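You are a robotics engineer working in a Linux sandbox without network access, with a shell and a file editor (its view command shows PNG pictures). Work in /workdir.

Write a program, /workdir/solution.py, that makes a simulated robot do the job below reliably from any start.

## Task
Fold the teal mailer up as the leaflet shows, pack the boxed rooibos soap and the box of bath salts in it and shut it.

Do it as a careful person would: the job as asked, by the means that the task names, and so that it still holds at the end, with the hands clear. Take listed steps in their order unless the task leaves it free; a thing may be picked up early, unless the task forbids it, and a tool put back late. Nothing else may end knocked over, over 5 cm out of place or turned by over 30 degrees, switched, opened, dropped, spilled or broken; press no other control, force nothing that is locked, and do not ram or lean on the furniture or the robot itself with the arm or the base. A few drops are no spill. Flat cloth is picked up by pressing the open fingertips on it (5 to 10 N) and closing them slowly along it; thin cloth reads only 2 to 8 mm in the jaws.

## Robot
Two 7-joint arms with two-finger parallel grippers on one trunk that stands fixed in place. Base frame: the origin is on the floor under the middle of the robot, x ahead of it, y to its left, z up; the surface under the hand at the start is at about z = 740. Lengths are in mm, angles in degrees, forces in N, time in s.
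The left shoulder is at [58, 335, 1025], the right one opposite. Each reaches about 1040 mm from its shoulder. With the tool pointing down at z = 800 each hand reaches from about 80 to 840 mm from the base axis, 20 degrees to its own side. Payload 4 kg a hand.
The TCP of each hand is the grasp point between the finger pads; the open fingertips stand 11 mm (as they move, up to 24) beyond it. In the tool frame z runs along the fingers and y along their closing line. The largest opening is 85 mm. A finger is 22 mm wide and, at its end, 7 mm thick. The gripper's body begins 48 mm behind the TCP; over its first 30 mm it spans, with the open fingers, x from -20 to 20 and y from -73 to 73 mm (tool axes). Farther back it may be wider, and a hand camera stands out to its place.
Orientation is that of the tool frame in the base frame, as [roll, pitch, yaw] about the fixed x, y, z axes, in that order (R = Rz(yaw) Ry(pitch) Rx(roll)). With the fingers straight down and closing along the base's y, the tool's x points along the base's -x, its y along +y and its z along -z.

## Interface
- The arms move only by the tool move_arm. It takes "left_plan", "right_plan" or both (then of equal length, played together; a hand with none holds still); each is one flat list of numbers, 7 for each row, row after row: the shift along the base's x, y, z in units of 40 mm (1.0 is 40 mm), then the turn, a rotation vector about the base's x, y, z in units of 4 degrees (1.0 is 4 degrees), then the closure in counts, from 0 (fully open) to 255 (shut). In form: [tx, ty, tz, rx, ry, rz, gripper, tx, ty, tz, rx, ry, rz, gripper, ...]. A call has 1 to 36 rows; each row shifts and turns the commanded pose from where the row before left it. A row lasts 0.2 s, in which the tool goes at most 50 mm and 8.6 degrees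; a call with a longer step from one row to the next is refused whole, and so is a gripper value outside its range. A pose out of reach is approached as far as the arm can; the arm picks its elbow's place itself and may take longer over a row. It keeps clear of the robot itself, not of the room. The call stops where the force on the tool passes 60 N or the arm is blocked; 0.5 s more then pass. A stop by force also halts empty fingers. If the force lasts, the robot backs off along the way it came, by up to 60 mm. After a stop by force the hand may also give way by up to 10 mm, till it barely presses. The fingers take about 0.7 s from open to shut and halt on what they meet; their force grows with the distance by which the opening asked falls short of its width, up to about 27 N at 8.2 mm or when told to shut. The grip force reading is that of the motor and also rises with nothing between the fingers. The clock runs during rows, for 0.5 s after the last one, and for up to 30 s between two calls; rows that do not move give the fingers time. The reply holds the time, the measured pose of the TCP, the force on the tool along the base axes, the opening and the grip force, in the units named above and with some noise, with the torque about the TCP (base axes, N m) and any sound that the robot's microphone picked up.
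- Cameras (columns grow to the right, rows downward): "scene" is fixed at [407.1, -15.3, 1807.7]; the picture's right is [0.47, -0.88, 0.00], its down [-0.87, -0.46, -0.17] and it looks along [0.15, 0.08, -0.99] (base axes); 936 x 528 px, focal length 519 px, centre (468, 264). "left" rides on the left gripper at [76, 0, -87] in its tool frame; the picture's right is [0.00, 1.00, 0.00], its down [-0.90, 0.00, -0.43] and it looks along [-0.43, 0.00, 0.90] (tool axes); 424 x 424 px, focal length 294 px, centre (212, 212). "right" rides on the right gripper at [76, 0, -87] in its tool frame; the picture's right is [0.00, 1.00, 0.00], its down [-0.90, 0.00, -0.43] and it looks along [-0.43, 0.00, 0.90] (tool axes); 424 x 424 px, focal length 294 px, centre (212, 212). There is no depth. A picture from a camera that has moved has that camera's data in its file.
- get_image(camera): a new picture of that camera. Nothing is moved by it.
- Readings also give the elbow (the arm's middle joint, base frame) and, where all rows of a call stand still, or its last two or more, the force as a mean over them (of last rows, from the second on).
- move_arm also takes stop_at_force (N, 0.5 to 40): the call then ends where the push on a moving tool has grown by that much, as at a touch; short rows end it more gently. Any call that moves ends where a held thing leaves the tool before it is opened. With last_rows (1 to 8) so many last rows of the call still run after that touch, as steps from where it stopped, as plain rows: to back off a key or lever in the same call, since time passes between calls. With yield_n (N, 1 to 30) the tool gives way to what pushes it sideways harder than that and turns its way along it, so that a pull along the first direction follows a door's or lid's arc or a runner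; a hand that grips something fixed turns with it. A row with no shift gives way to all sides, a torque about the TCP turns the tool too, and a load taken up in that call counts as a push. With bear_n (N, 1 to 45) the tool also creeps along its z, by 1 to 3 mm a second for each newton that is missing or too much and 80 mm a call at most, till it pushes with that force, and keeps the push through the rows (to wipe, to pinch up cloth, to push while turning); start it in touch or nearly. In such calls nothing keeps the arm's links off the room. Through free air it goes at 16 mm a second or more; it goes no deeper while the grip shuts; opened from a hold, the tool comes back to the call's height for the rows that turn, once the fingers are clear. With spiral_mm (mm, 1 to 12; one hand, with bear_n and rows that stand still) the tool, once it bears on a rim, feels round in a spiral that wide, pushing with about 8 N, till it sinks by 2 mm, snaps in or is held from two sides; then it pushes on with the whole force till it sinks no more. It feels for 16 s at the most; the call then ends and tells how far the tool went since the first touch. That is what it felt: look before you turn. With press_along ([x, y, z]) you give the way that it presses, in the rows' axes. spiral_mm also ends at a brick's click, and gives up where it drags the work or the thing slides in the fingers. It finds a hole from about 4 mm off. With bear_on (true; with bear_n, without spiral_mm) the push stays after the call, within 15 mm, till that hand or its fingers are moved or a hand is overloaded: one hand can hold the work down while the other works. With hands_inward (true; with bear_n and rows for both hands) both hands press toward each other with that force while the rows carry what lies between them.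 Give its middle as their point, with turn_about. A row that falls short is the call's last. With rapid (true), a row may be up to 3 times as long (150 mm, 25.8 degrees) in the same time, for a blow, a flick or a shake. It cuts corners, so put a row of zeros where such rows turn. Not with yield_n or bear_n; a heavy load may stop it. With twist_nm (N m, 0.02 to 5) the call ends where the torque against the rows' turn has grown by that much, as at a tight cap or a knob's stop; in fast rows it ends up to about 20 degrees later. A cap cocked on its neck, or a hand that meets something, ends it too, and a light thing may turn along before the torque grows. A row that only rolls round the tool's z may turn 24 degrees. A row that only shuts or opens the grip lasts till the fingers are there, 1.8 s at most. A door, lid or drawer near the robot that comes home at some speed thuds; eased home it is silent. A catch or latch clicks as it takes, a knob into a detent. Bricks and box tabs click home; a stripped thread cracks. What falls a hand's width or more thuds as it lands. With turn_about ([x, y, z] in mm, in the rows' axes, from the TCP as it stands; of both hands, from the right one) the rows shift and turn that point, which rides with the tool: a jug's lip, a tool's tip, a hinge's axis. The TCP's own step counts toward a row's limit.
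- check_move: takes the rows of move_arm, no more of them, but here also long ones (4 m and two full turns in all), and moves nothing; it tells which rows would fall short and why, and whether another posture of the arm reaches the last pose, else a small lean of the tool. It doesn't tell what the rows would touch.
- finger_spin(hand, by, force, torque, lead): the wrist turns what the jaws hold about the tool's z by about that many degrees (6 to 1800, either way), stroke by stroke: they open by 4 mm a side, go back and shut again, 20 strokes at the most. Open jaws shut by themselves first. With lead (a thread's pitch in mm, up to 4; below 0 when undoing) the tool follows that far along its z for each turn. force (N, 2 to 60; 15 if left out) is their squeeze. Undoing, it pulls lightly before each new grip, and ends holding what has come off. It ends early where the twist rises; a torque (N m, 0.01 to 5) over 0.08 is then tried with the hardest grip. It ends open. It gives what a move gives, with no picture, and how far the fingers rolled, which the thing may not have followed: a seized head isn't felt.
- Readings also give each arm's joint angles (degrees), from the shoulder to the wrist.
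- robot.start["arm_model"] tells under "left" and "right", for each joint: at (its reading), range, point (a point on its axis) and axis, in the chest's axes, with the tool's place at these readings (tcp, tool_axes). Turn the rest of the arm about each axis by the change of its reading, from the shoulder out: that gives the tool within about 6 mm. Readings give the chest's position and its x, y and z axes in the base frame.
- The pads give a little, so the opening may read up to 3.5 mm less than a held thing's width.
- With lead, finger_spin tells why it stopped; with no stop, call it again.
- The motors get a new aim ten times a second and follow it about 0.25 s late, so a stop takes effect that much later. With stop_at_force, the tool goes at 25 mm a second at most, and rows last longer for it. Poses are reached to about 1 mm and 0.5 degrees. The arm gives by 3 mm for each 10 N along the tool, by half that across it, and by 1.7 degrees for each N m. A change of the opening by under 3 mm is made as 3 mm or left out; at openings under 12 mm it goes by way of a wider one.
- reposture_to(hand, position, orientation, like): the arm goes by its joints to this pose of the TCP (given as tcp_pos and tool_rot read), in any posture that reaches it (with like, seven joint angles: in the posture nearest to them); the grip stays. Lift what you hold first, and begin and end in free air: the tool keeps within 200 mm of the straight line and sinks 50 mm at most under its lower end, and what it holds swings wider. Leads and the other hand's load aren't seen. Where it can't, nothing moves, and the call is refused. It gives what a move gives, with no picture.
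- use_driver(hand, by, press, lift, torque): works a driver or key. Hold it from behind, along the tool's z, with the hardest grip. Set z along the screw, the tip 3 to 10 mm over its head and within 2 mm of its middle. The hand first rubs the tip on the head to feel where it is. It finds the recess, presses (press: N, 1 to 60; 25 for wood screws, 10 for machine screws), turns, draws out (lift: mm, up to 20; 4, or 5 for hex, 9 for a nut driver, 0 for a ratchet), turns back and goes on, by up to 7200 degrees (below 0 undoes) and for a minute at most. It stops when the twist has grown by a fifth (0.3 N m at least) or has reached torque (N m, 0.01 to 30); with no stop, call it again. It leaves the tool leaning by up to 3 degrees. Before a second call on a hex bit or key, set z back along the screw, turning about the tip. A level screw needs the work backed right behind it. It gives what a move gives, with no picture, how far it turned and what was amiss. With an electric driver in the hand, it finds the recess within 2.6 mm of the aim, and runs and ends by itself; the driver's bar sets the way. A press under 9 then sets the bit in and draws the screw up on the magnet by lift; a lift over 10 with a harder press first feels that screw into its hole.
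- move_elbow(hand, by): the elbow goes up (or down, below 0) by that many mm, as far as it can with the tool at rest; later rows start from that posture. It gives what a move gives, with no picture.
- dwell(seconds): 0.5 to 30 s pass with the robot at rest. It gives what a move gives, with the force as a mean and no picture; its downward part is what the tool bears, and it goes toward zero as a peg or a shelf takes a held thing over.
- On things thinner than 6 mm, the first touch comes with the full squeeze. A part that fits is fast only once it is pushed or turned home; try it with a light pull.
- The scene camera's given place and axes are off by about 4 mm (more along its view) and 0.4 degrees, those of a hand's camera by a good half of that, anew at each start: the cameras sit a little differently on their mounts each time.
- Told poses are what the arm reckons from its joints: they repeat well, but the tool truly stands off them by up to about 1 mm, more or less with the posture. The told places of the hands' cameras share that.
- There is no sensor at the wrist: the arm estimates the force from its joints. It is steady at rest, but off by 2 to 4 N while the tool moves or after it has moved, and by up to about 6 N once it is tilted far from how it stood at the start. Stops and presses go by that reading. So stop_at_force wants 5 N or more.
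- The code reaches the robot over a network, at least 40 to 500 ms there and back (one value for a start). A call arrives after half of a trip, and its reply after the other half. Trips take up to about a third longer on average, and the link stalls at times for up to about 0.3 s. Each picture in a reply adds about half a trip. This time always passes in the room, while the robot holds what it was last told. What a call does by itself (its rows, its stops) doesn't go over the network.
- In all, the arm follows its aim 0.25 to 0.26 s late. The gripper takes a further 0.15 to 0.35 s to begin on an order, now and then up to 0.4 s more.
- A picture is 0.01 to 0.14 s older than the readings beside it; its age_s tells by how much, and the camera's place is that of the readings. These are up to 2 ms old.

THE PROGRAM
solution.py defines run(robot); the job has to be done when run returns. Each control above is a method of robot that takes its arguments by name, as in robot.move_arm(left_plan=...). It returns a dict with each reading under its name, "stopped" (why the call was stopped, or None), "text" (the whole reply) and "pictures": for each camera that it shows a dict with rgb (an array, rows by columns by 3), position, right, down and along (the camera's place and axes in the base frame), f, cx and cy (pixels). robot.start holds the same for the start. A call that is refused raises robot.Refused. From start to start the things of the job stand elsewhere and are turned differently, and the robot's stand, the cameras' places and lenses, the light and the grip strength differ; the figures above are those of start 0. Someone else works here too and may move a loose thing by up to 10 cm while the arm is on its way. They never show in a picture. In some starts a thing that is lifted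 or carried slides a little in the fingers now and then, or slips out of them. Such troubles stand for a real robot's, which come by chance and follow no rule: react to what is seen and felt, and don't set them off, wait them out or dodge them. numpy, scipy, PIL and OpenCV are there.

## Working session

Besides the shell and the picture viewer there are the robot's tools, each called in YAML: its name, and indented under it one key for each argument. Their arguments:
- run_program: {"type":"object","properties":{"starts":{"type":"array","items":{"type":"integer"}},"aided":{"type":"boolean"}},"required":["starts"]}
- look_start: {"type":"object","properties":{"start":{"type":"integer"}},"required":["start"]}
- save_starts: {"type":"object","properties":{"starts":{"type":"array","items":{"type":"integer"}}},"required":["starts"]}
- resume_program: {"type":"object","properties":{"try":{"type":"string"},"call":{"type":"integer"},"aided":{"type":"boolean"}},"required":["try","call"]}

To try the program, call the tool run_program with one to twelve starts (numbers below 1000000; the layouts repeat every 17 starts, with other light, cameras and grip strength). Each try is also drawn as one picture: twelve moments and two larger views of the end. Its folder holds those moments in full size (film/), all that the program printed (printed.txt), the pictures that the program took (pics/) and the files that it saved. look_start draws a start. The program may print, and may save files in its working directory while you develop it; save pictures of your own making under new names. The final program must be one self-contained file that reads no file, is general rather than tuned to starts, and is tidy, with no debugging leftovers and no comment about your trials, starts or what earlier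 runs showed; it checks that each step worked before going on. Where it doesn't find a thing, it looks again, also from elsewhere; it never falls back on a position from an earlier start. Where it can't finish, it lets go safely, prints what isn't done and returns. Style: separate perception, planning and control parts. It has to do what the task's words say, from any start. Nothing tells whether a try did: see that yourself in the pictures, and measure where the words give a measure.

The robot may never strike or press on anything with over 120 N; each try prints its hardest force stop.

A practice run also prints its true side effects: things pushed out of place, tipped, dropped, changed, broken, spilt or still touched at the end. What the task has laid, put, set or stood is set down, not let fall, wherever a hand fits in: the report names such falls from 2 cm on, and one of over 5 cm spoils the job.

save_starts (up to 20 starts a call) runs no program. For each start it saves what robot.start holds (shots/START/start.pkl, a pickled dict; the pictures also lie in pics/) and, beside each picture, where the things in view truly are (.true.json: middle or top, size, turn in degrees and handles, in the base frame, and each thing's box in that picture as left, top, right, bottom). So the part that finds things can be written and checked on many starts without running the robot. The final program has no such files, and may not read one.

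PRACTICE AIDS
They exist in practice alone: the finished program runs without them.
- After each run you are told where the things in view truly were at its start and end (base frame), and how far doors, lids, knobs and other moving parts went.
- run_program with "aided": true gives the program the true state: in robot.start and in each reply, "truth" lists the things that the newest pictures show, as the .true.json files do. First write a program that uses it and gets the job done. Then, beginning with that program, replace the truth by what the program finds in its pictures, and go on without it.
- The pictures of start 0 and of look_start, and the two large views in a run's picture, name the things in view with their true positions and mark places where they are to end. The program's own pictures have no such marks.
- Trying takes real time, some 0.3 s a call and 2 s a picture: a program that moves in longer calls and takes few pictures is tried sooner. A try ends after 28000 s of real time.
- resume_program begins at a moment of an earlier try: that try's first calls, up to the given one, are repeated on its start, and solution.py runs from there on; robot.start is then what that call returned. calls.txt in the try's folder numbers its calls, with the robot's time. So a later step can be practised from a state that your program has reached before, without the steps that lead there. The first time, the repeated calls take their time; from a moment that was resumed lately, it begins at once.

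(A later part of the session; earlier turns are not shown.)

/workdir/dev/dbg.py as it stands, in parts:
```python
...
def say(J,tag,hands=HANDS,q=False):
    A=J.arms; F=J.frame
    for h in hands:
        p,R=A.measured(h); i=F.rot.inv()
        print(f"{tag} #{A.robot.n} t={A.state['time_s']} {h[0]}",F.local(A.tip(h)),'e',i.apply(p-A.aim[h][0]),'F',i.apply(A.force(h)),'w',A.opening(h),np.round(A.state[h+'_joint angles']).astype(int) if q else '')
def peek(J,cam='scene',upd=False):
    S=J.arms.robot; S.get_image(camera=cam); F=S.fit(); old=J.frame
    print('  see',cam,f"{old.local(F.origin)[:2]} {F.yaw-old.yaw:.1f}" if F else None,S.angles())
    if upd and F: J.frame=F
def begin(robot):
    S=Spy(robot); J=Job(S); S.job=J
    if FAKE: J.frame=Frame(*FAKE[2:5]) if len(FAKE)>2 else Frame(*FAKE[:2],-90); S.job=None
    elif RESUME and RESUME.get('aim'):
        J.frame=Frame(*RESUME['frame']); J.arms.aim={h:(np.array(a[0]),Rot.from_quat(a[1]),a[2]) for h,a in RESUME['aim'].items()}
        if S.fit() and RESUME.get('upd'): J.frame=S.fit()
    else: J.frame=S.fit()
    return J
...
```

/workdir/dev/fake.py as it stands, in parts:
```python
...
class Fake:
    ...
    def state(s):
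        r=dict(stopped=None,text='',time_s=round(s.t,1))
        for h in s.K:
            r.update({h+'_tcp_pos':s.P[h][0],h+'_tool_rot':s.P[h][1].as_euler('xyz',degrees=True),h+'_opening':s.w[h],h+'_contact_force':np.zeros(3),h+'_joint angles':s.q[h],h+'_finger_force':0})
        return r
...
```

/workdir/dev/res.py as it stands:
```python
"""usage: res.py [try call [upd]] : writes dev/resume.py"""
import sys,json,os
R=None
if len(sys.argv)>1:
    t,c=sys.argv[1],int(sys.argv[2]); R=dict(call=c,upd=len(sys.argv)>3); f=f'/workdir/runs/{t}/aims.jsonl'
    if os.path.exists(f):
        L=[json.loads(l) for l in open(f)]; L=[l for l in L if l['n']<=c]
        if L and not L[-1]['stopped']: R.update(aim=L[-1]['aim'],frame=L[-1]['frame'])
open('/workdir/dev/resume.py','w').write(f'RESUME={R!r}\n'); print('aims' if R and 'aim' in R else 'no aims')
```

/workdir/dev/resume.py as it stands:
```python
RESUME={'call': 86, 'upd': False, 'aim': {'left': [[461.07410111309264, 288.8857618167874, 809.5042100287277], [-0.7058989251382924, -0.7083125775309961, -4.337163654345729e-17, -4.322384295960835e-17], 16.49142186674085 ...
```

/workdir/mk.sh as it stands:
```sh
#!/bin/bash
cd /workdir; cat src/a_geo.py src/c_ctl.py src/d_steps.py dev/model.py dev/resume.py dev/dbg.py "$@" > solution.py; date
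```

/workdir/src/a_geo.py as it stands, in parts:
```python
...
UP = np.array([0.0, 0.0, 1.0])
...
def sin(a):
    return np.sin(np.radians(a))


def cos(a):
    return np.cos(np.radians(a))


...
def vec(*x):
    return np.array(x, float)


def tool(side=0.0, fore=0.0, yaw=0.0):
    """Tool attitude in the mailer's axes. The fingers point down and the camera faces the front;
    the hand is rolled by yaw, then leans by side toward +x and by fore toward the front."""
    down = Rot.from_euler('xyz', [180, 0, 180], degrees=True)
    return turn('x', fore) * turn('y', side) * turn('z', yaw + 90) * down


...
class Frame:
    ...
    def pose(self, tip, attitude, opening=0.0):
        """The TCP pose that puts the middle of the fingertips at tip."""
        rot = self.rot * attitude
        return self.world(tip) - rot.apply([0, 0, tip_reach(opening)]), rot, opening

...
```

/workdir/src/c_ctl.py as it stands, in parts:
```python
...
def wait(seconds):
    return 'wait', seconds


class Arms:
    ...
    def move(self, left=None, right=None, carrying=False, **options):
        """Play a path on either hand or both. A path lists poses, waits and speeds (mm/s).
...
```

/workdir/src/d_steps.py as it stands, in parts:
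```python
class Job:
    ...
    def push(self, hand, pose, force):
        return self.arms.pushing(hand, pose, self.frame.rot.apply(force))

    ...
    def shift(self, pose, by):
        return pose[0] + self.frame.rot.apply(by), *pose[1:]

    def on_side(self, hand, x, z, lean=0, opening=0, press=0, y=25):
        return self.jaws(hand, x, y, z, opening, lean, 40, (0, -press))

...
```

```bash
cd /workdir && tail -42 runs/045_start3/printed.txt | cut -c1-220; echo ------; tail -22 runs/045_start8/printed.txt | cut -c1-220; echo -----; cat runs/046_start3/printed.txt | cut -c1-220; echo ----; tail -25 runs/033_start0/printed.txt | cut -c1-220; echo ---; tail -22 runs/027_start0/printed.txt | cut -c1-220
```

```text
swap0 #48 t=112.2 r [190.3 -10.1  99.3] e [0.4 0.  0.5] F [ 0.5  3.3 -0.2] w 0.0 [-17  73 -91 104  72  62 -96]
  elbow 114.7 [260.9, 275.9, 1391.3] time_s: 114.7
swap #50 t=116.6 l [-30.5  -3.7   5.3] e [-0.2  4.7 16.5] F [-0.6 -0.4 36.4] w 0.0 [ 10  40  14 117 -52  35 -44]
swap #50 t=116.6 r [190.4 -10.   99.2] e [0.5 0.1 0.4] F [-0.6  2.9 -1.6] w 0.0 [-17  73 -91 104  72  62 -96]
  see scene [ 0.1 -0. ] 0.0 bw=67 fw=72 lbe=83 lfe=84
  see right [0. 0.] 0.0 bw=67 fw=72 lbe=83 lfe=84
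ear #53 t=122.6 r [68.1 37.6 26.8] e [0.8 0.8 0.4] F [-0.4  2.7  0.3] w 0.0 [ -14   95  -86   97   86   37 -103]
  see scene [0. 0.] 0.0 bw=67 fw=72 lbe=83 lfe=84 rbe=147
  see scene [0. 0.] 0.0 bw=66 fw=72 lbe=83 lfe=84 rbe=84
ear #57 t=133.5 r [ 66.9 -33.8  24.2] e [-0.3  0.6  0.1] F [-0.8  2.2 -0.8] w 0.0 [ -15   96  -84  110  104   37 -124]
  see scene [0. 0.] 0.0 bw=66 fw=74 lbe=83 lfe=84 rbe=84 rfe=148
  see scene [0. 0.] 0.0 bw=66 fw=73 lbe=83 lfe=84 rbe=84 rfe=85
  see left [0. 0.] 0.0 bw=66 fw=73 lbe=83 lfe=84 rbe=84 rfe=85
  see right [0. 0.] 0.0 bw=66 fw=73 lbe=83 lfe=84 rbe=84 rfe=85
  see scene [0. 0.] 0.0 bw=66 fw=73 lbe=83 lfe=84 rbe=84 rfe=85
push #65 t=148.9 r [213.2  -2.9  54.6] e [4.7 1.4 4. ] F [8.1 1.6 6.3] w 0.0 [  21   58  -48   79   49   78 -167]
  see scene [-0.1  0. ] 0.0 bw=66 fw=73 lbe=83 lfe=84 rbe=84 rfe=85 riw=49 rwt=8
creased #67 t=151.1 r [259.7  -3.5  40.2] e [-1.  -0.6  0.5] F [-1.1  0.1 -2.1] w 0.0 
  see scene [-0.1  0. ] 0.0 bw=66 fw=73 lbe=83 lfe=84 rbe=84 rfe=85 riw=22
  see right [-0.1  0. ] 0.0 bw=66 fw=73 lbe=83 lfe=84 rbe=84 rfe=85 riw=22
pinch #70 t=158.7 r [190.3 -28.5  33.5] e [-3.3 -0.6  1.2] F [-5.6  2.6 -2.4] w 2.9 [-25  74 -71 116  78  25 -83]
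  see scene [-0.1 -0.1] -0.1 bw=66 fw=73 lbe=83 lfe=84 rbe=84 rfe=85 riw=38 row=4 rwt=7
100 #72 t=161.9 r [162.5 -28.3  41.1] e [-2.7 -0.5  1.5] F [-3.1 -0.9 -1.5] w 2.9 
  see scene [-0.1  0.4] 0.1 bw=66 fw=73 lbe=83 lfe=84 rbe=84 rfe=85 riw=84 row=3 rwt=11
lifted #74 t=167.9 r [ 94.2 -27.8 111. ] e [-0.8  0.2  0.3] F [  1.9   0.8 -12.7] w 3.2 [ 34  65 -59  54  54  97 -78]
  see scene [-0.1  0.7] 0.3 bw=66 fw=73 lbe=83 lfe=84 low=2 rbe=87 rfe=88 riw=20 row=84 rwt=-2
off #76 t=171.9 r [153.9 -27.1 136.2] e [-1.2  0.9  0.6] F [ 0.5  3.4 -2. ] w 49.6 
  see scene [-0.1  0.7] 0.2 bw=66 fw=73 lbe=83 lfe=84 rbe=84 rfe=85 riw=38 row=44
  see right [-0.3  0.7] 0.3 bw=66 fw=73 lbe=83 lfe=84 rbe=84 rfe=85 riw=38 row=44
clamp #80 t=184.9 l [-100.3   -0.1   47.9] e [-1.3  1.7  2.8] F [-1.3  1.5  5.4] w 17.6 [ 33  37  39 114 -35  41 -62]
  see scene [-0.4  0.7] 0.3 bw=90 fw=92 lbe=82 lfe=83 lid=-6 rfe=88 riw=38
near #82 t=190.7 r [105.8   6.9  71.3] e [-1.   0.1  0.5] F [-0.6  4.1  0.7] w 80.3 [ -10   85  -73  128  158   57 -129]
  see scene [-0.4  0.7] 0.4 fw=92 lbe=82 lfe=83 rbe=89 rfe=89 riw=62 row=84 rwt=5
up #84 t=192.9 r [77.4 18.4 62.5] e [-1.2 -0.1  1.8] F [-0.5  4.1 -0.9] w 47.2 [  10   75  -74  118  132   74 -132]
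  see scene [-0.5  2.7] 1.5 bw=91 lbe=82 lfe=82 rbe=90 rfe=90 riw=92 row=90 rwt=10
shut #86 t=197.1 r [94.8 24.9 33. ] e [-0.2 -0.2  5. ] F [1.6 0.4 6.8] w 13.1 [  27   73  -68  100  110   89 -128]
  see scene [2.6 3.6] 1.5 bw=91 fw=91 lbe=79 lfe=79 rbe=90 rfe=90 riw=126 row=90 rwt=47
down #88 t=200.6 r [96.7 24.9 19.2] e [-2.5  3.7 26. ] F [ 6.2 -0.8 40.4] w 9.9 
  see scene [2.3 3.8] 1.3 bw=91 lbe=79 lfe=80 rbe=90 rfe=90 riw=112 row=90 rwt=68
off #90 t=205.5 r [94.  24.7 30.9] e [-0.5 -0.3  0.8] F [-1.4 -0.1 -4.1] w 25.3 
  see scene [1.7 3.9] 1.3 bw=91 fw=91 lbe=80 lfe=80 rbe=90 rfe=90 riw=112 row=89 rwt=52
FAILED right_wall_top 52.4
------
pinch #70 t=142.8 r [189.5 -28.1  32.7] e [-4.1 -0.1  0.5] F [-4.5 -1.2  0.5] w 3.2 [  2  49 -21 110 -64  27  45]
  see scene [-0.1  0.1] 0.0 bw=68 fw=73 lbe=83 lfe=85 rbe=84 rfe=83 riw=39 row=4 rwt=7
100 #72 t=145.5 r [162.5 -27.5  41.2] e [-3.3 -1.1  1.2] F [-4.4 -2.5  0.9] w 3.2 
  see scene [0.  0.1] 0.1 bw=68 fw=73 lbe=83 lfe=85 rbe=84 rfe=83 riw=84 row=4 rwt=11
lifted #74 t=150.9 r [ 93.9 -27.8 110.8] e [-1.2 -0.1 -0. ] F [  1.    1.7 -10.3] w 3.2 [ 64  60  37  48 -20  89 -38]
  see scene [0.  0.1] 0.1 bw=68 fw=73 lbe=83 lfe=85 low=2 rbe=87 rfe=88 riw=20 row=84 rwt=-2
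off #76 t=154.2 r [153.4 -28.7 135.8] e [-1.8 -0.6  0. ] F [-1.6 -1.4 -0.1] w 50.4 
  see scene [ 0.2 -0.1] -0.1 bw=68 fw=73 lbe=83 lfe=85 rbe=84 rfe=83 riw=37 row=43
  see right [ 0.2 -0.1] -0.1 bw=68 fw=73 lbe=83 lfe=85 rbe=84 rfe=83 riw=37 row=43
clamp #80 t=165.6 l [-99.9  -1.4  51.3] e [-1.   0.6  6.6] F [-1.7 -2.  15.1] w 16.4 [ 27  38  34 107 -30  44 -67]
  see scene [-0.1 -0.1] -0.1 bw=87 fw=92 lbe=83 lfe=85 rfe=88 riw=37
near #82 t=170.8 r [105.2   5.9  71.2] e [-1.6 -0.9  0.5] F [ 0.1 -1.8 -0.6] w 80.4 [ -1  64 -48 123  -3 -42  13]
  see scene [ 0.5 -1.8] -1.2 fw=92 lbe=83 lfe=85 rbe=86 rfe=89 riw=87 row=62 rwt=9
up #84 t=173.2 r [77.2 18.3 60.7] e [-1.5 -0.2 -0.1] F [ 0.4 -2.9 -0.5] w 48.0 [ 30  48 -27 114 -40 -36  13]
  see scene [-0.  -1.1] -0.9 bw=89 lbe=83 lfe=86 rbe=90 rfe=90 riw=94 row=90 rwt=10
shut #86 t=178.0 r [90.6 25.9 36.6] e [-4.4  0.6  8.5] F [-2.3 -1.4 11.6] w 12.4 [ 51  52 -14  96 -96 -45  52]
  see scene [-2.5  0.3] -0.2 bw=90 fw=92 lbe=85 lfe=88 rbe=90 rfe=90 riw=126 row=90 rwt=47
down #88 t=180.8 r [92.9 23.7 18.3] e [-6.1  4.1 26.5] F [ 1.2 -2.1 39.1] w 9.6 
  see scene [-2.   0.1] -0.4 bw=90 fw=91 lbe=84 lfe=88 rbe=90 rfe=90 riw=110 row=90 rwt=70
off #90 t=185.1 r [93.  23.8 30.4] e [-1.5 -1.2  0.3] F [-2.5 -1.3 -1.2] w 25.6 
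  see scene [-1.3  0.1] -0.4 bw=90 fw=91 lbe=84 lfe=88 rbe=90 rfe=90 riw=111 row=90 rwt=57
FAILED right_wall_top 56.7
-----
p24 #87 t=199.6 r [96.7 25.5 20.5] e [-1.3  3.  18.5] F [ 4.6  1.5 27.6] w 9.6 
  see scene [2.3 3.9] 1.3 bw=91 fw=91 lbe=80 lfe=81 rbe=90 riw=119 row=90 rwt=60
open #89 t=203.1 r [95.4 23.6 18.4] e [-2.2  1.7 16.7] F [ 6.7 -2.  25.8] w 13.1 
  see scene [2.6 3.6] 1.1 bw=91 fw=91 lbe=80 lfe=81 rbe=90 riw=109 row=90 rwt=67
p30 #91 t=205.3 r [95.2 23.6 17.9] e [-3.2  2.4 22.2] F [ 5.8 -0.6 32.9] w 13.1 
  see scene [2.6 3.6] 1.1 bw=91 fw=91 lbe=80 lfe=81 rbe=90 riw=107 row=90 rwt=69
p36 #93 t=207.4 r [95.1 23.3 17.7] e [-4.   2.9 26.1] F [ 6.3 -2.  39. ] w 13.1 
  see scene [2.6 3.6] 1.1 bw=91 fw=91 lbe=80 lfe=81 rbe=90 riw=106 row=90 rwt=70
p42 #95 t=209.4 r [95.1 23.2 17.3] e [-4.8  3.6 29.8] F [ 7.  -0.9 46.1] w 13.1 
  see scene [2.3 3.6] 1.1 bw=91 fw=91 lbe=80 lfe=81 rbe=90 riw=105 row=90 rwt=71
off #97 t=212.7 r [93.5 25.2 30.4] e [-0.9  0.2  0.4] F [-2.9  1.6 -1.9] w 25.6 
  see scene [2.6 3.9] 1.3 bw=91 fw=91 lbe=80 lfe=81 rbe=90 riw=108 row=89 rwt=56
----
loose #114 t=222.3 l [-95.8  25.9  29.9] e [-0.8  0.7  3.9] F [-1.7 -4.6  9.7] w 9.9 
  see scene [-0.6  0.8] -0.4 bw=88 fw=89 liw=122 low=90 lwt=56 lid=-6 row=90 rwt=89
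12.5
press15 #116 t=224.1 l [-95.9  26.6  20.8] e [-0.   3.9 11.8] F [-0.9 -2.6 26.1] w 9.7 
  see scene [-0.6  0.6] -0.6 bw=88 fw=89 liw=117 low=90 lwt=63 lid=-6 row=90 rwt=89
  TXT ['heard: click, click']
press30 #118 t=225.6 l [-96.2  26.4  17.6] e [ 0.6  6.6 18. ] F [-0.6 -0.4 39. ] w 9.7 
  see scene [-0.6  0.6] -0.6 bw=89 fw=89 liw=95 low=90 lwt=86 lid=-6 row=90 rwt=89
off #120 t=228.1 l [-93.6  26.1  21.8] e [ 0.8  1.1 -0.3] F [ 0.7 -2.6  1. ] w 25.3 
  see scene [-0.6 -0.2] -0.4 bw=89 fw=89 liw=94 low=90 lwt=85 lid=-6 row=90 rwt=89
---
up #73 t=154.2 r [81.3 17.1 64.7] e [ 0.6 -0.3 -1.3] F [0.3 0.2 0.7] w 47.3 [ 48  47  -5 108 -30 -27 -11]
  see scene [0.2 0. ] 0.1 bw=92 fw=92 lbe=81 lfe=84 lid=-7 rfe=89 riw=96 row=87 rwt=7
  TXT ['stopped in row 7 (right hand): the held thing left the tool; the commanded pose is now the measured one']
60 #75 t=157.9 r [86.2 23.6 39.4] e [0. 0. 0.] F [-0.4 -0.   2.8] w 25.3 [ 95  75  71  82 -49  38 -36]
  see scene [-0.9  1.1] 0.4 bw=91 fw=91 lbe=81 lfe=85 lid=-6 rfe=90 riw=139 row=90 rwt=12
shut #77 t=160.2 r [92.5 25.  38.3] e [-2.5 -0.2  3.4] F [-1.4  0.3  6.2] w 14.7 
  see scene [0.9 1.8] 1.0 bw=91 fw=91 lbe=80 lfe=83 rfe=90 riw=130 row=90 rwt=38
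down #79 t=163.1 r [95.4 25.6 34. ] e [-2.2  2.3 21. ] F [ 6.4 -4.5 32.2] w 9.2 
  see scene [0.8 1.8] 1.0 bw=91 fw=91 lbe=80 lfe=83 rfe=90 riw=120 row=90 rwt=59
down #81 t=165.1 r [95.3 26.3 25.4] e [-4.9  5.2 23.5] F [ 2.8 -0.2 33.2] w 9.2 
  see scene [0.8 1.8] 1.0 bw=91 fw=91 lbe=80 lfe=83 rfe=90 riw=119 row=90 rwt=61
down #83 t=167.2 r [95.4 26.1 21.7] e [-7.1  6.8 28.8] F [ 0.1  3.8 39.2] w 9.7 
  see scene [0.8 1.8] 1.0 bw=91 fw=91 lbe=80 lfe=83 rfe=90 riw=117 row=90 rwt=63
  TXT ['heard: click, click']
open #85 t=169.3 r [95.8 22.4 16.2] e [-6.8  4.4 17.7] F [-4.3  4.1 25.4] w 25.3 
  see scene [1.1 1. ] 0.7 bw=91 fw=91 lbe=79 lfe=83 rfe=90 riw=88 row=90 rwt=92
off #87 t=172.0 r [94.1 24.9 40. ] e [-0.4 -0.1 -0.1] F [ 0.9 -0.6  0.8] w 25.3 
  see scene [2.6 0.4] 0.5 bw=91 fw=91 lbe=78 lfe=81 rfe=90 riw=88 row=90 rwt=91
```

```bash
cd /workdir && ls runs/046_start3 runs/046_start3/* | head -50; python3 - <<'E'
import json
L=[json.loads(l) for l in open('runs/046_start3/truth.jsonl')]
for t in L[-2]['truth']:
    if 'right' in t['name'] or t['name']=='teal mailer': print(json.dumps(t)[:700])
E
```

```text
runs/046_start3/aims.jsonl
runs/046_start3/calls.txt
runs/046_start3/film.png
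runs/046_start3/printed.txt
runs/046_start3/solution.py
runs/046_start3/truth.jsonl

runs/046_start3:
aims.jsonl
calls.txt
film
film.png
pics
printed.txt
solution.py
truth.jsonl

runs/046_start3/film:
00_0s.png
01_19s.png
02_38s.png
03_60s.png
04_82s.png
05_98s.png
06_112s.png
07_141s.png
08_168s.png
09_200s.png
10_208s.png
11_213s.png

runs/046_start3/pics:
114_scene.json
114_scene.png
116_scene.json
116_scene.png
118_scene.json
118_scene.png
120_scene.json
120_scene.png
122_scene.json
122_scene.png
124_scene.json
124_scene.png
{"name": "teal mailer", "centre": [467.0, 188.0, 741.0], "size": [196.0, 118.0, 3.0], "yaw": -89.0, "tilt": 0, "foot_top_z": [740.0, 743.0]}
{"name": "teal mailer right inner wall", "centre": [469.0, 98.0, 776.0], "handles": [[469.0, 100.0, 753.0]], "moves": "turns", "axis": [-1.0, -0.02, 0.0], "pivot": [469.0, 95.0, 807.0], "now": 105.2, "shut_open": [90.0, 0.0]}
{"name": "teal mailer right outer wall", "centre": [469.0, 89.0, 773.0], "moves": "turns", "axis": [-1.0, -0.02, 0.0], "pivot": [469.0, 89.0, 741.0], "now": 89.7, "shut_open": [90.0, 0.0]}
{"name": "teal mailer right wall top", "centre": [469.0, 92.0, 806.0], "moves": "turns", "axis": [-1.0, -0.02, 0.0], "pivot": [469.0, 89.0, 804.0], "now": 70.7, "shut_open": [90.0, 0.0]}
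{"name": "teal mailer right back ear", "centre": [501.0, 93.0, 771.0], "handles": [[481.0, 93.0, 767.0]], "moves": "turns", "axis": [0.02, 0.0, -1.0], "pivot": [527.0, 94.0, 774.0], "now": 89.6, "shut_open": [90.0, 0.0]}
{"name": "teal mailer right lid wing", "centre": [531.0, 79.0, 862.0], "handles": [[533.0, 56.0, 874.0]], "moves": "turns", "axis": [-0.08, 0.0, -1.0], "pivot": [531.0, 102.0, 860.0], "now": 0.0, "shut_open": [90.0, 0.0]}
```

```bash
cd /workdir && python3 - <<'E'
import json,numpy as np
s=lambda a:np.sin(np.radians(a)); c=lambda a:np.cos(np.radians(a))
for run,side,last in (('045_start3','right',4),('045_start8','right',4),('046_start3','right',6),('033_start0','left',6),('027_start0','right',8)):
    try: L=[json.loads(l) for l in open(f'runs/{run}/truth.jsonl')]
    except Exception as e: print(run,e); continue
    print(run)
    for l in L[-last:]:
        T={t['name'][12:]:t for t in l['truth']}
        try: o,t,i=[T[f'{side} {n}']['now'] for n in ('outer wall','wall top','inner wall')]
        except KeyError: continue
        p=np.array([98.2,1.5])+63.1*np.array([c(o),s(o)])+6.7*np.array([c(o+t),s(o+t)])
        e=p+65*np.array([c(o+t+i),s(o+t+i)])
        print('  ',l['n'],o,t,i,round(o+t+i,1),'tab',e.round(2),T.get('',{}).get('centre'),T.get('',{}).get('tilt'),[T.get(f'{side} {k} ear',{}).get('now') for k in('front','back')],[T.get(f'{k} wall',{}).get('now') for k in('front','back')])
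E
```

```text
045_start3
   85 89.7 10.0 92.2 191.9 tab [33.8 57.8] [466.0, 191.0, 741.0] 0 [90.0, 89.5] [None, 91.1]
   87 90.5 47.2 126.4 264.1 tab [86.01  4.45] [467.0, 187.0, 741.0] 0 [90.3, 90.3] [91.4, 91.2]
   89 90.1 68.1 111.8 270.0 tab [91.87  2.09] [467.0, 188.0, 741.0] 0 [89.6, 89.6] [None, 91.3]
   91 89.4 52.4 112.5 254.3 tab [76.01  6.16] [467.0, 188.0, 742.0] 0 [89.5, 89.5] [91.4, 91.4]
045_start8
   85 90.3 10.0 94.2 194.5 tab [33.74 54.92] [498.0, 193.0, 741.0] 0 [89.8, 89.8] [None, 88.8]
   87 90.5 47.4 126.1 264.0 tab [85.88  4.45] [499.0, 195.0, 741.0] 0 [90.2, 90.2] [91.5, 89.6]
   89 90.0 69.8 110.2 270.0 tab [91.91  1.91] [499.0, 195.0, 741.0] 0 [89.6, 89.6] [91.3, 89.9]
   91 89.5 56.7 111.3 257.5 tab [79.11  4.87] [499.0, 194.0, 742.0] 0 [89.5, 89.5] [91.4, 90.2]
046_start3
   88 90.4 60.4 119.2 270.0 tab [91.91  2.87] [467.0, 188.0, 741.0] 0 [None, 90.0] [91.4, 91.4]
   90 90.2 66.7 109.1 266.0 tab [87.28  2.39] [467.0, 187.0, 741.0] 0 [None, 89.8] [91.4, 91.4]
   92 90.0 69.0 106.8 265.8 tab [87.18  2.18] [467.0, 187.0, 741.0] 0 [None, 89.6] [91.3, 91.3]
   94 89.8 69.9 105.9 265.6 tab [87.15  2.12] [467.0, 187.0, 741.0] 0 [None, 89.6] [91.3, 91.3]
   96 89.7 70.7 105.2 265.6 tab [87.23  2.04] [467.0, 188.0, 741.0] 0 [None, 89.6] [91.4, 91.3]
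   98 89.1 55.7 108.1 252.9 tab [74.6   6.33] [467.0, 187.0, 742.0] 0 [None, 89.5] [91.4, 91.4]
033_start0
   115 90.5 56.0 122.3 268.8 tab [90.7   3.31] [535.0, 160.0, 741.0] 0 [None, None] [88.8, 87.7]
   117 90.3 62.6 117.2 270.1 tab [92.02  2.65] [535.0, 160.0, 741.0] 0 [None, None] [88.8, 87.8]
   119 89.6 85.8 94.6 270.0 tab [91.96  0.14] [535.0, 160.0, 741.0] 0 [None, None] [88.9, 88.7]
   121 89.6 84.8 94.5 268.9 tab [90.72  0.26] [534.0, 160.0, 741.0] 0 [None, None] [89.1, 89.0]
027_start0
   74 86.6 6.8 95.9 189.3 tab [37.4  60.67] [515.0, 248.0, 743.0] 1 [89.4, None] [92.3, 91.9]
   76 90.3 11.6 139.2 241.1 tab [65.07 14.25] [516.0, 249.0, 741.0] 0 [89.8, None] [91.3, 91.1]
   78 90.5 38.2 130.2 258.9 tab [80.95  6.04] [517.0, 247.0, 741.0] 0 [90.3, None] [91.1, 90.9]
   80 90.4 59.4 120.1 269.9 tab [91.86  2.97] [517.0, 247.0, 741.0] 0 [90.0, None] [91.2, 91.0]
   82 90.4 60.6 119.0 270.0 tab [91.9   2.85] [517.0, 247.0, 741.0] 0 [89.9, None] [91.2, 91.0]
   84 90.3 62.6 117.2 270.1 tab [92.02  2.65] [517.0, 247.0, 741.0] 0 [89.8, None] [91.2, 91.0]
   86 89.6 92.1 88.3 270.0 tab [91.94 -0.6 ] [516.0, 247.0, 741.0] 0 [89.5, None] [91.2, 91.0]
   88 89.6 91.1 88.3 269.0 tab [90.81 -0.47] [515.0, 246.0, 741.0] 0 [89.5, None] [91.2, 91.0]
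```

View /workdir/runs/046_start3/film.png

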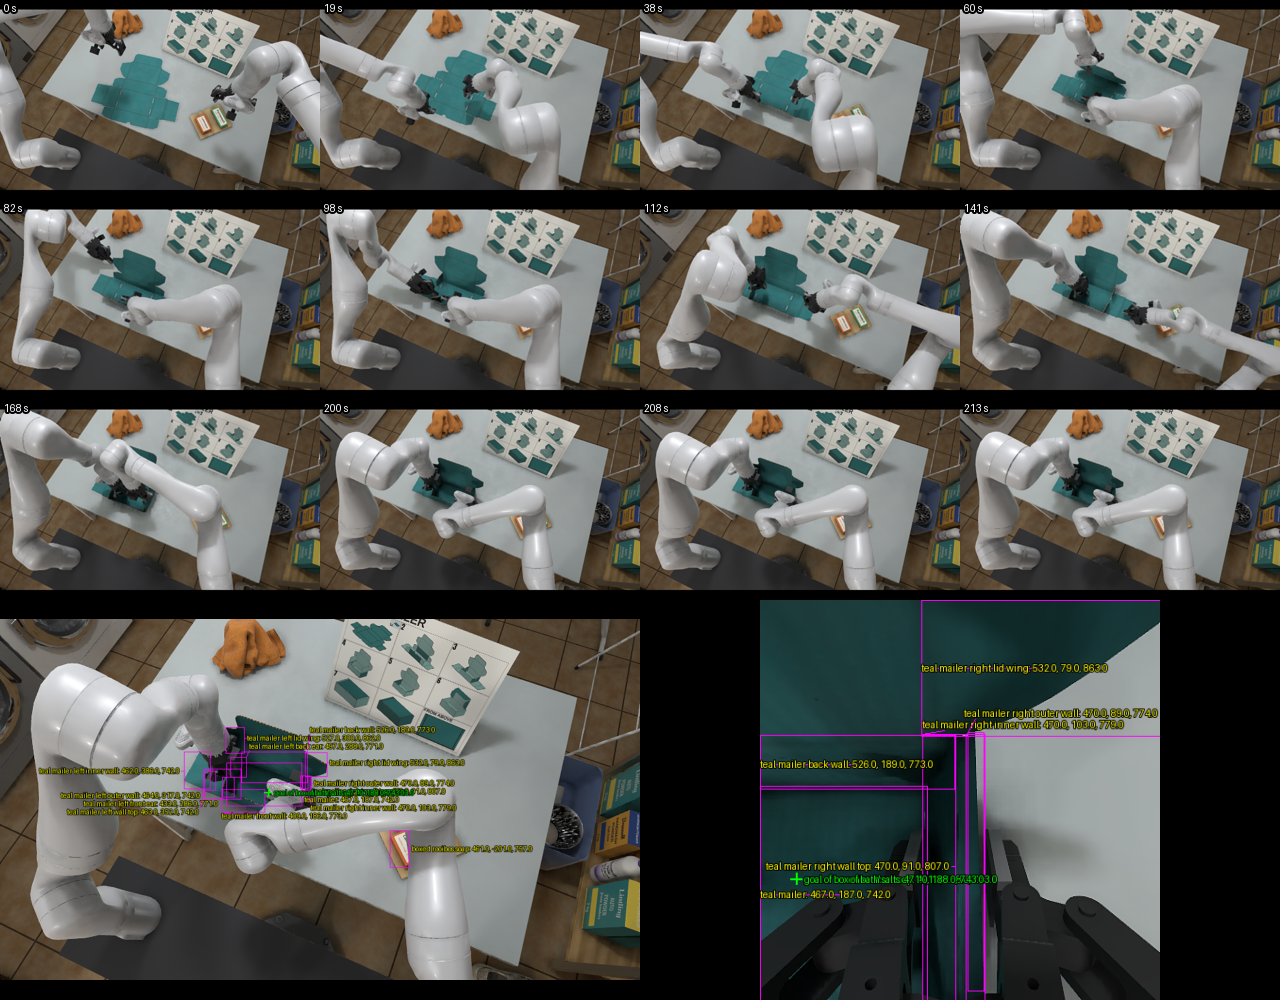

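```bash
cd /workdir && cat > dev/e8.py <<'E'
def tab(J,hand):
    T=J.arms.robot.fresh
    try: o,t,i=[T[f'teal mailer {hand} {n}']['now'] for n in ('outer wall','wall top','inner wall')]
    except KeyError: return
    p=vec(98.2,1.5)+63.1*vec(cos(o),sin(o))+6.7*vec(cos(o+t),sin(o+t))+65*vec(cos(o+t+i),sin(o+t+i))
    print('   tab %.2f %.2f'%tuple(p),'grip',J.arms.state[hand+'_finger_force'])
def run(robot):
    J=begin(robot); S=J.arms.robot; self=J; hand='right'
    def jaws(*args): return self.on_side(hand, *args)
    for f in (30,36,41,46,50):
        self.move({hand: [25, jaws(98, 16, 0, 6, f), wait(0.4)]}); say(self,'p%d'%f,[hand]); peek(self); tab(self,hand)
        if self.arms.heard>=2: break
    self.move({hand: [80, jaws(98, 19, 0, 6), jaws(102, 21, 0, 14), jaws(107, 30, 0, 25)]}); say(self,'off',[hand]); peek(self); tab(self,hand)
E
python3 dev/res.py 045_start3 86; ./mk.sh dev/e8.py
```

```text
aims
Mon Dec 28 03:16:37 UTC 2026
```

resume_program:
  try: "045_start3"
  call: 86
  aided: true

```text
start 3: the program ran to its end; ended at 212 s after 12 calls; force stops 0; side effects: gift mailer left front ear is still touched; gift mailer left back ear is still touched; gift mailer right inner is still touched; gift mailer left dust is still touched; picture: runs/047_start3/film.png
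truly, at the start (base frame, mm): teal mailer middle [437.0, 169.0, 741.0], turned -82.0 degrees; boxed rooibos soap middle [461.0, -201.0, 757.0], turned -135.0 degrees; teal mailer inside top [441.0, 170.0, 743.0], turned -82.0 degrees; box of bath salts middle [526.0, -266.0, 757.0], turned -135.0 degrees; teal mailer left back ear middle [508.0, 302.0, 741.0], turned to 0.0 degrees (shut 90.0, open 0.0); teal mailer left lid wing middle [599.0, 305.0, 741.0], turned to 0.0 degrees (shut 90.0, open 0.0); toiletries board middle [494.0, -233.0, 744.0], turned -135.0 degrees; teal mailer back wall middle [527.0, 182.0, 741.0], turned to -0.0 degrees (shut 90.0, open 0.0); teal mailer lid middle [615.0, 196.0, 741.0], turned to -0.0 degrees (shut 90.0, open 0.0); teal mailer left outer wall middle [418.0, 298.0, 741.0], turned to -0.0 degrees (shut 90.0, open 0.0); teal mailer left wall top middle [413.0, 332.0, 741.0], turned to 0.0 degrees (shut 90.0, open 0.0); teal mailer left inner wall middle [408.0, 366.0, 741.0], turned to 0.0 degrees (shut 90.0, open 0.0); teal mailer tuck flap middle [699.0, 208.0, 741.0], turned to -0.0 degrees (shut 90.0, open 0.0); teal mailer left front ear middle [331.0, 276.0, 741.0], turned to -0.0 degrees (shut 90.0, open 0.0); teal mailer right inner wall middle [467.0, -28.0, 741.0], turned to 0.0 degrees (shut 90.0, open 0.0); teal mailer right lid wing middle [632.0, 86.0, 741.0], turned to 0.0 degrees (shut 90.0, open 0.0)
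truly, at the end (base frame, mm): teal mailer middle [467.0, 188.0, 742.0], turned -88.0 degrees; boxed rooibos soap middle [461.0, -201.0, 757.0], turned -135.0 degrees; teal mailer inside top [471.0, 188.0, 744.0], turned -88.0 degrees; teal mailer right inner wall middle [470.0, 103.0, 780.0], turned to 108.2 degrees (shut 90.0, open 0.0); teal mailer right outer wall middle [471.0, 89.0, 775.0], turned to 89.2 degrees (shut 90.0, open 0.0); teal mailer right wall top middle [470.0, 92.0, 808.0], turned to 56.3 degrees (shut 90.0, open 0.0); teal mailer left front ear middle [432.0, 286.0, 771.0], turned to 81.4 degrees (shut 90.0, open 0.0); teal mailer left back ear middle [497.0, 288.0, 771.0], turned to 81.2 degrees (shut 90.0, open 0.0); teal mailer left outer wall middle [463.0, 317.0, 742.0], turned to 0.9 degrees (shut 90.0, open 0.0); teal mailer left lid wing middle [526.0, 301.0, 862.0], turned to -0.8 degrees (shut 90.0, open 0.0); teal mailer left wall top middle [462.0, 352.0, 742.0], turned to 0.0 degrees (shut 90.0, open 0.0); teal mailer right lid wing middle [533.0, 80.0, 864.0], turned to 0.0 degrees (shut 90.0, open 0.0); teal mailer back wall middle [526.0, 190.0, 774.0], turned to 91.4 degrees (shut 90.0, open 0.0); teal mailer front wall middle [409.0, 186.0, 773.0], turned to 91.4 degrees (shut 90.0, open 0.0); teal mailer left inner wall middle [461.0, 387.0, 742.0], turned to -0.0 degrees (shut 90.0, open 0.0); teal mailer lid middle [529.0, 190.0, 863.0], turned to -6.0 degrees (shut 90.0, open 0.0)
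truly, parts that move: teal mailer left back ear turns from 90 (shut) to 0 (open) degrees: 0 at the start, 0 to 81.2 on the way, 81.2 at the end; teal mailer left lid wing turns from 90 (shut) to 0 (open) degrees: 0 at the start, -0.8 to 0 on the way, -0.8 at the end; teal mailer back wall turns from 90 (shut) to 0 (open) degrees: -0 at the start, -0 to 91.4 on the way, 91.4 at the end; teal mailer lid turns from 90 (shut) to 0 (open) degrees: -0 at the start, -6 to -0 on the way, -6 at the end; teal mailer left outer wall turns from 90 (shut) to 0 (open) degrees: -0 at the start, -0 to 0.9 on the way, 0.9 at the end; teal mailer left wall top turns from 90 (shut) to 0 (open) degrees: 0 at the start, 0 to 0 on the way, 0 at the end; teal mailer left inner wall turns from 90 (shut) to 0 (open) degrees: 0 at the start, 0 to 0 on the way, -0 at the end; teal mailer tuck flap turns from 90 (shut) to 0 (open) degrees: -0 at the start, -0 to -0 on the way, -0 at the end
p30 #87 t=199.8 r [97.  25.1 19.2] e [-1.8  3.5 23.3] F [ 6.9 -0.2 35.7] w 9.9 
  see scene [2.5 3.9] 1.3 bw=91 fw=91 lbe=80 lfe=80 riw=112 row=90 rwt=68
   tab 91.90 2.15 grip 12.7
p36 #89 t=201.9 r [96.9 24.9 18.6] e [-2.6  4.3 26.8] F [ 6.7  0.7 41.3] w 9.9 
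  see scene [2.4 3.9] 1.3 bw=91 fw=91 lbe=80 lfe=81 riw=111 row=90 rwt=69
   tab 91.96 2.04 grip 13.5
p41 #91 t=203.9 r [96.6 24.7 17.9] e [-3.4  4.9 29.6] F [ 5.8  2.8 42.4] w 9.9 
  see scene [2.3 3.9] 1.3 bw=91 fw=91 lbe=80 lfe=81 lid=-6 riw=110 row=90 rwt=70
   tab 91.92 1.94 grip 12.6
p46 #93 t=205.9 r [96.5 24.4 17.4] e [-4.1  5.2 32.6] F [ 6.2  2.5 46.7] w 9.9 
  see scene [2.3 3.8] 1.3 bw=91 fw=91 lbe=81 lfe=81 lid=-6 riw=110 row=90 rwt=70
   tab 92.01 1.87 grip 12.9
p50 #95 t=208.0 r [96.6 24.4 17.2] e [-4.5  5.7 35. ] F [ 6.9  3.3 51.1] w 9.9 
  see scene [1.9 3.7] 1.6 bw=91 fw=91 lbe=81 lfe=81 lid=-6 riw=109 row=90 rwt=71
   tab 91.88 1.84 grip 13.1
off #97 t=211.6 r [93.5 25.2 30.7] e [-1.   0.2  0.7] F [-2.5  0.4 -2. ] w 25.3 
  see scene [2.4 3.6] 1.5 bw=91 fw=91 lbe=81 lfe=82 lid=-6 riw=108 row=89 rwt=56
   tab 75.32 6.00 grip 1.0
```

```bash
cd /workdir && python3 - <<'E'
s=open('dev/e8.py').read()
s=s[:s.index('def run')]+'''def run(robot):
    J=begin(robot); S=J.arms.robot; self=J; hand='right'
    def jaws(*args): return self.on_side(hand, *args)
    for w in (6,9,12,15,25):
        self.move({hand: [25, jaws(95+w/2, 16, 0, w, 46), wait(0.8)]}); say(self,'w%d'%w,[hand]); peek(self); tab(self,hand)
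        if self.arms.heard>=2: break
    self.move({hand: [80, jaws(107, 30, 0, 25)]}); say(self,'off',[hand]); peek(self); tab(self,hand)
'''
open('dev/e8.py','w').write(s)
E
./mk.sh dev/e8.py
```

```text
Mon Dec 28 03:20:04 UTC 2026
```

resume_program:
  try: "045_start3"
  call: 86
  aided: true

```text
start 3: the program ran to its end; ended at 219 s after 12 calls; force stops 0; side effects: gift mailer left front ear is still touched; gift mailer left back ear is still touched; gift mailer right inner is still touched; picture: runs/048_start3/film.png
truly, at the start (base frame, mm): teal mailer middle [437.0, 169.0, 741.0], turned -82.0 degrees; boxed rooibos soap middle [461.0, -201.0, 757.0], turned -135.0 degrees; teal mailer inside top [441.0, 170.0, 743.0], turned -82.0 degrees; box of bath salts middle [526.0, -266.0, 757.0], turned -135.0 degrees; teal mailer left back ear middle [508.0, 302.0, 741.0], turned to 0.0 degrees (shut 90.0, open 0.0); teal mailer left lid wing middle [599.0, 305.0, 741.0], turned to 0.0 degrees (shut 90.0, open 0.0); toiletries board middle [494.0, -233.0, 744.0], turned -135.0 degrees; teal mailer back wall middle [527.0, 182.0, 741.0], turned to -0.0 degrees (shut 90.0, open 0.0); teal mailer lid middle [615.0, 196.0, 741.0], turned to -0.0 degrees (shut 90.0, open 0.0); teal mailer left outer wall middle [418.0, 298.0, 741.0], turned to -0.0 degrees (shut 90.0, open 0.0); teal mailer left wall top middle [413.0, 332.0, 741.0], turned to 0.0 degrees (shut 90.0, open 0.0); teal mailer left inner wall middle [408.0, 366.0, 741.0], turned to 0.0 degrees (shut 90.0, open 0.0); teal mailer tuck flap middle [699.0, 208.0, 741.0], turned to -0.0 degrees (shut 90.0, open 0.0); teal mailer left front ear middle [331.0, 276.0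, 741.0], turned to -0.0 degrees (shut 90.0, open 0.0); teal mailer right inner wall middle [467.0, -28.0, 741.0], turned to 0.0 degrees (shut 90.0, open 0.0); teal mailer right lid wing middle [632.0, 86.0, 741.0], turned to 0.0 degrees (shut 90.0, open 0.0)
truly, at the end (base frame, mm): teal mailer middle [466.0, 187.0, 742.0], turned -89.0 degrees; boxed rooibos soap middle [461.0, -201.0, 757.0], turned -135.0 degrees; teal mailer inside top [470.0, 187.0, 743.0], turned -89.0 degrees; teal mailer right inner wall middle [468.0, 103.0, 779.0], turned to 104.6 degrees (shut 90.0, open 0.0); teal mailer right outer wall middle [468.0, 88.0, 773.0], turned to 88.9 degrees (shut 90.0, open 0.0); teal mailer right wall top middle [468.0, 90.0, 807.0], turned to 58.5 degrees (shut 90.0, open 0.0); teal mailer left front ear middle [432.0, 286.0, 771.0], turned to 79.6 degrees (shut 90.0, open 0.0); teal mailer left back ear middle [497.0, 287.0, 771.0], turned to 79.2 degrees (shut 90.0, open 0.0); teal mailer left outer wall middle [464.0, 317.0, 742.0], turned to 0.5 degrees (shut 90.0, open 0.0); teal mailer left lid wing middle [526.0, 298.0, 862.0], turned to -0.8 degrees (shut 90.0, open 0.0); teal mailer left wall top middle [463.0, 352.0, 742.0], turned to 0.0 degrees (shut 90.0, open 0.0); teal mailer right lid wing middle [530.0, 78.0, 863.0], turned to 0.0 degrees (shut 90.0, open 0.0); teal mailer back wall middle [525.0, 188.0, 773.0], turned to 91.4 degrees (shut 90.0, open 0.0); teal mailer front wall middle [408.0, 186.0, 773.0], turned to 91.4 degrees (shut 90.0, open 0.0); teal mailer left inner wall middle [463.0, 386.0, 742.0], turned to -0.0 degrees (shut 90.0, open 0.0); teal mailer lid middle [528.0, 188.0, 862.0], turned to -5.6 degrees (shut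 90.0, open 0.0)
truly, parts that move: teal mailer left back ear turns from 90 (shut) to 0 (open) degrees: 0 at the start, 0 to 79.8 on the way, 79.2 at the end; teal mailer left lid wing turns from 90 (shut) to 0 (open) degrees: 0 at the start, -0.8 to 0 on the way, -0.8 at the end; teal mailer back wall turns from 90 (shut) to 0 (open) degrees: -0 at the start, -0 to 91.4 on the way, 91.4 at the end; teal mailer lid turns from 90 (shut) to 0 (open) degrees: -0 at the start, -5.9 to -0 on the way, -5.6 at the end; teal mailer left outer wall turns from 90 (shut) to 0 (open) degrees: -0 at the start, -0 to 0.5 on the way, 0.5 at the end; teal mailer left wall top turns from 90 (shut) to 0 (open) degrees: 0 at the start, 0 to 0 on the way, 0 at the end; teal mailer left inner wall turns from 90 (shut) to 0 (open) degrees: 0 at the start, 0 to 0 on the way, -0 at the end; teal mailer tuck flap turns from 90 (shut) to 0 (open) degrees: -0 at the start, -0 to -0 on the way, -0 at the end
w6 #87 t=200.6 r [96.8 24.2 17.7] e [-3.8  4.7 32.9] F [ 7.2  0.6 49.9] w 9.9 
  see scene [2.3 3.6] 1.5 bw=91 fw=91 lbe=80 lfe=80 lid=-6 riw=110 row=90 rwt=70
   tab 91.92 1.94 grip 13.2
w9 #89 t=204.3 r [96.5 22.9 17. ] e [-3.9  3.9 32.1] F [ 9.4  1.2 51.5] w 10.4 
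  see scene [2.6 3.5] 1.2 bw=91 fw=91 lbe=80 lfe=80 lid=-6 riw=109 row=90 rwt=70
   tab 90.67 1.95 grip 4.8
w12 #91 t=208.4 r [95.6 24.7 17.4] e [-4.7  5.6 32.5] F [ 8.6  2.9 50.4] w 12.8 
  see scene [2.6 3.6] 1.2 bw=91 fw=91 lbe=80 lfe=80 lid=-6 riw=107 row=90 rwt=70
   tab 87.73 2.09 grip 1.9
w15 #93 t=211.9 r [95.5 25.4 16.9] e [-4.8  6.5 32.1] F [ 6.1  4.4 47.2] w 15.2 
  see scene [2.9 4.4] 1.4 bw=91 fw=91 lbe=80 lfe=80 lid=-6 riw=105 row=90 rwt=70
   tab 86.12 2.16 grip 0.1
w25 #95 t=215.9 r [95.3 26.6 17.4] e [-5.1  7.7 32.7] F [ 4.5  7.9 48.8] w 25.3 
  see scene [2.8 3.9] 1.3 bw=91 fw=91 lbe=79 lfe=80 lid=-6 riw=98 row=90 rwt=71
   tab 79.68 2.98 grip 0.3
off #97 t=218.7 r [93.8 24.5 30.1] e [-0.6 -0.5  0. ] F [-0.6  2.3 -2.7] w 25.6 
  see scene [2.9 3. ] 0.8 bw=91 fw=91 lbe=79 lfe=80 lid=-6 riw=105 row=89 rwt=59
   tab 73.78 6.33 grip 0.0
```

```bash
cd /workdir && python3 - <<'E'
s=open('dev/e8.py').read()
s=s[:s.index('def run')]+'''def run(robot):
    J=begin(robot); S=J.arms.robot; self=J; hand='right'; F=J.frame
    def jaws(*args): return self.on_side(hand, *args)
    def astride(a, force=0, lift=0):
        y, z = 59 + 51 * cos(a) - 42 * sin(a), 1.5 + 51 * sin(a) + 42 * cos(a)
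        return self.push('left', F.pose((-99, 0, z + lift), tool(yaw=270), 2 * (y - 7)), -force * UP)
    self.move({'left':[20,self.shift(astride(92,0),(0,0,4)),wait(0.4)]}); say(self,'eased'); peek(self)
    self.move({hand: [40, jaws(100, 53, 12, 42), jaws(100, 50, 0, 38), jaws(100, 43, 0, 32), jaws(100, 40, 0, 25), jaws(100, 38, 0, 18),
                          jaws(101, 28, 0, 16), jaws(98, 28, 0, 6), wait(0.8)]})
    say(self, 'shut'); peek(self); tab(self,hand)
    for f in (20,28,36,46):
        self.move({hand: [25, jaws(98, 16, 0, 6, f), wait(0.4)]}); say(self,'p%d'%f,[hand]); peek(self); tab(self,hand)
        if self.arms.heard>=2: break
    self.move({hand: [80, jaws(98, 19, 0, 6), jaws(102, 21, 0, 14), jaws(107, 30, 0, 25)]}); say(self,'off',[hand]); peek(self); tab(self,hand)
'''
open('dev/e8.py','w').write(s)
E
python3 dev/res.py 045_start3 84; ./mk.sh dev/e8.py
```

```text
aims
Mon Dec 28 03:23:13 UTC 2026
```

resume_program:
  try: "045_start3"
  call: 84
  aided: true

```text
start 3: the program ran to its end; ended at 214 s after 14 calls; force stops 0; side effects: gift mailer left front ear is still touched; gift mailer right inner is still touched; gift mailer right side is still touched; picture: runs/049_start3/film.png
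truly, at the start (base frame, mm): teal mailer middle [437.0, 169.0, 741.0], turned -82.0 degrees; boxed rooibos soap middle [461.0, -201.0, 757.0], turned -135.0 degrees; teal mailer inside top [441.0, 170.0, 743.0], turned -82.0 degrees; box of bath salts middle [526.0, -266.0, 757.0], turned -135.0 degrees; teal mailer left back ear middle [508.0, 302.0, 741.0], turned to 0.0 degrees (shut 90.0, open 0.0); teal mailer left lid wing middle [599.0, 305.0, 741.0], turned to 0.0 degrees (shut 90.0, open 0.0); toiletries board middle [494.0, -233.0, 744.0], turned -135.0 degrees; teal mailer back wall middle [527.0, 182.0, 741.0], turned to -0.0 degrees (shut 90.0, open 0.0); teal mailer lid middle [615.0, 196.0, 741.0], turned to -0.0 degrees (shut 90.0, open 0.0); teal mailer left outer wall middle [418.0, 298.0, 741.0], turned to -0.0 degrees (shut 90.0, open 0.0); teal mailer left wall top middle [413.0, 332.0, 741.0], turned to 0.0 degrees (shut 90.0, open 0.0); teal mailer left inner wall middle [408.0, 366.0, 741.0], turned to 0.0 degrees (shut 90.0, open 0.0); teal mailer tuck flap middle [699.0, 208.0, 741.0], turned to -0.0 degrees (shut 90.0, open 0.0); teal mailer left front ear middle [331.0, 276.0, 741.0], turned to -0.0 degrees (shut 90.0, open 0.0); teal mailer right inner wall middle [467.0, -28.0, 741.0], turned to 0.0 degrees (shut 90.0, open 0.0); teal mailer right lid wing middle [632.0, 86.0, 741.0], turned to 0.0 degrees (shut 90.0, open 0.0)
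truly, at the end (base frame, mm): teal mailer middle [472.0, 184.0, 744.0], turned -88.0 degrees; boxed rooibos soap middle [461.0, -201.0, 757.0], turned -135.0 degrees; teal mailer inside top [476.0, 184.0, 746.0], turned -88.0 degrees; teal mailer right inner wall middle [475.0, 101.0, 785.0], turned to 116.1 degrees (shut 90.0, open 0.0); teal mailer right outer wall middle [475.0, 86.0, 778.0], turned to 89.7 degrees (shut 90.0, open 0.0); teal mailer right wall top middle [475.0, 90.0, 812.0], turned to 45.3 degrees (shut 90.0, open 0.0); teal mailer right back ear middle [513.0, 91.0, 780.0], turned to 89.5 degrees (shut 90.0, open 0.0); teal mailer left front ear middle [430.0, 284.0, 775.0], turned to 78.2 degrees (shut 90.0, open 0.0); teal mailer left back ear middle [506.0, 285.0, 775.0], turned to 82.3 degrees (shut 90.0, open 0.0); teal mailer left outer wall middle [467.0, 314.0, 741.0], turned to 1.5 degrees (shut 90.0, open 0.0); teal mailer left lid wing middle [550.0, 300.0, 860.0], turned to -0.7 degrees (shut 90.0, open 0.0); teal mailer left wall top middle [466.0, 349.0, 742.0], turned to 0.0 degrees (shut 90.0, open 0.0); teal mailer front wall middle [408.0, 183.0, 775.0], turned to 81.9 degrees (shut 90.0, open 0.0); teal mailer back wall middle [535.0, 187.0, 775.0], turned to 81.3 degrees (shut 90.0, open 0.0); teal mailer right lid wing middle [558.0, 80.0, 866.0], turned to 0.0 degrees (shut 90.0, open 0.0); teal mailer left inner wall middle [465.0, 383.0, 742.0], turned to -0.0 degrees (shut 90.0, open 0.0)
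truly, parts that move: teal mailer left back ear turns from 90 (shut) to 0 (open) degrees: 0 at the start, -1.5 to 146.8 on the way, 82.3 at the end; teal mailer left lid wing turns from 90 (shut) to 0 (open) degrees: 0 at the start, -0.7 to 1.2 on the way, -0.7 at the end; teal mailer back wall turns from 90 (shut) to 0 (open) degrees: -0 at the start, -0 to 135.1 on the way, 81.3 at the end; teal mailer lid turns from 90 (shut) to 0 (open) degrees: -0 at the start, -29.8 to 94.2 on the way, -5.6 at the end; teal mailer left outer wall turns from 90 (shut) to 0 (open) degrees: -0 at the start, -0 to 2.4 on the way, 1.5 at the end; teal mailer left wall top turns from 90 (shut) to 0 (open) degrees: 0 at the start, 0 to 0 on the way, 0 at the end; teal mailer left inner wall turns from 90 (shut) to 0 (open) degrees: 0 at the start, 0 to 0 on the way, -0 at the end; teal mailer tuck flap turns from 90 (shut) to 0 (open) degrees: -0 at the start, -0 to 1.8 on the way, 0.9 at the end
eased #85 t=194.8 l [-100.     0.5   55.2] e [-1.   0.5  0.2] F [-0.8  1.7  0.4] w 16.3 
eased #85 t=194.8 r [77.3 19.2 61.8] e [-1.3  0.7  1.1] F [-1.1  2.6 -1.7] w 47.2 
  see scene [-0.6  2.6] 1.5 bw=80 fw=80 lbe=83 lfe=83 rbe=90 riw=93 row=90 rwt=10
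shut #87 t=199.0 l [-100.1    0.2   55.7] e [-1.1  0.2  0.7] F [-0.8  1.5  0.8] w 16.3 
shut #87 t=199.0 r [84.5 25.3 46.5] e [-9.9  0.3 17.7] F [-8.5  2.  20.7] w 28.8 
  see scene [-1.   6.9] 2.7 bw=75 fw=80 lbe=82 lfe=82 rbe=89 riw=116 row=90 rwt=27
   tab 56.23 18.87 grip 23.0
p20 #89 t=202.0 r [86.  26.4 31.9] e [-10.5   3.3  28.7] F [-3.2  1.3 36. ] w 25.6 
  see scene [-0.7  6.9] 2.7 bw=77 fw=80 lbe=82 lfe=82 rbe=90 riw=117 row=90 rwt=42
   tab 70.63 8.89 grip 20.7
p28 #91 t=204.8 r [85.2 25.7 24.8] e [-11.7   3.8  26.9] F [-5.8  5.3 33.7] w 28.0 
  see scene [-0.4  7.2] 2.5 bw=78 fw=80 lbe=82 lfe=81 rbe=90 riw=113 row=89 rwt=46
   tab 69.65 9.09 grip 24.8
p36 #93 t=207.5 r [88.1 25.9 22.2] e [-10.5   5.1  30.4] F [-3.4  5.1 42. ] w 23.7 
  see scene [-0.4  7.2] 2.5 bw=80 fw=81 lbe=82 lfe=81 rbe=90 riw=115 row=90 rwt=51
   tab 76.98 6.00 grip 18.9
p46 #95 t=209.7 r [90.1 25.1 20.4] e [-10.1   5.7  35.6] F [-0.2  4.7 51.2] w 18.4 
  see scene [-0.3  7.5] 2.4 bw=81 fw=81 lbe=82 lfe=81 rbe=90 riw=118 row=90 rwt=53
   tab 82.88 4.39 grip 17.4
off #97 t=213.5 r [93.5 25.1 30.8] e [-1.   0.   0.7] F [-1.3  3.3 -3.9] w 25.3 
  see scene [5.9 8.4] 1.8 bw=81 fw=82 lbe=82 lfe=78 rbe=90 riw=116 row=90 rwt=45
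   tab 72.74 7.84 grip 0.6
```

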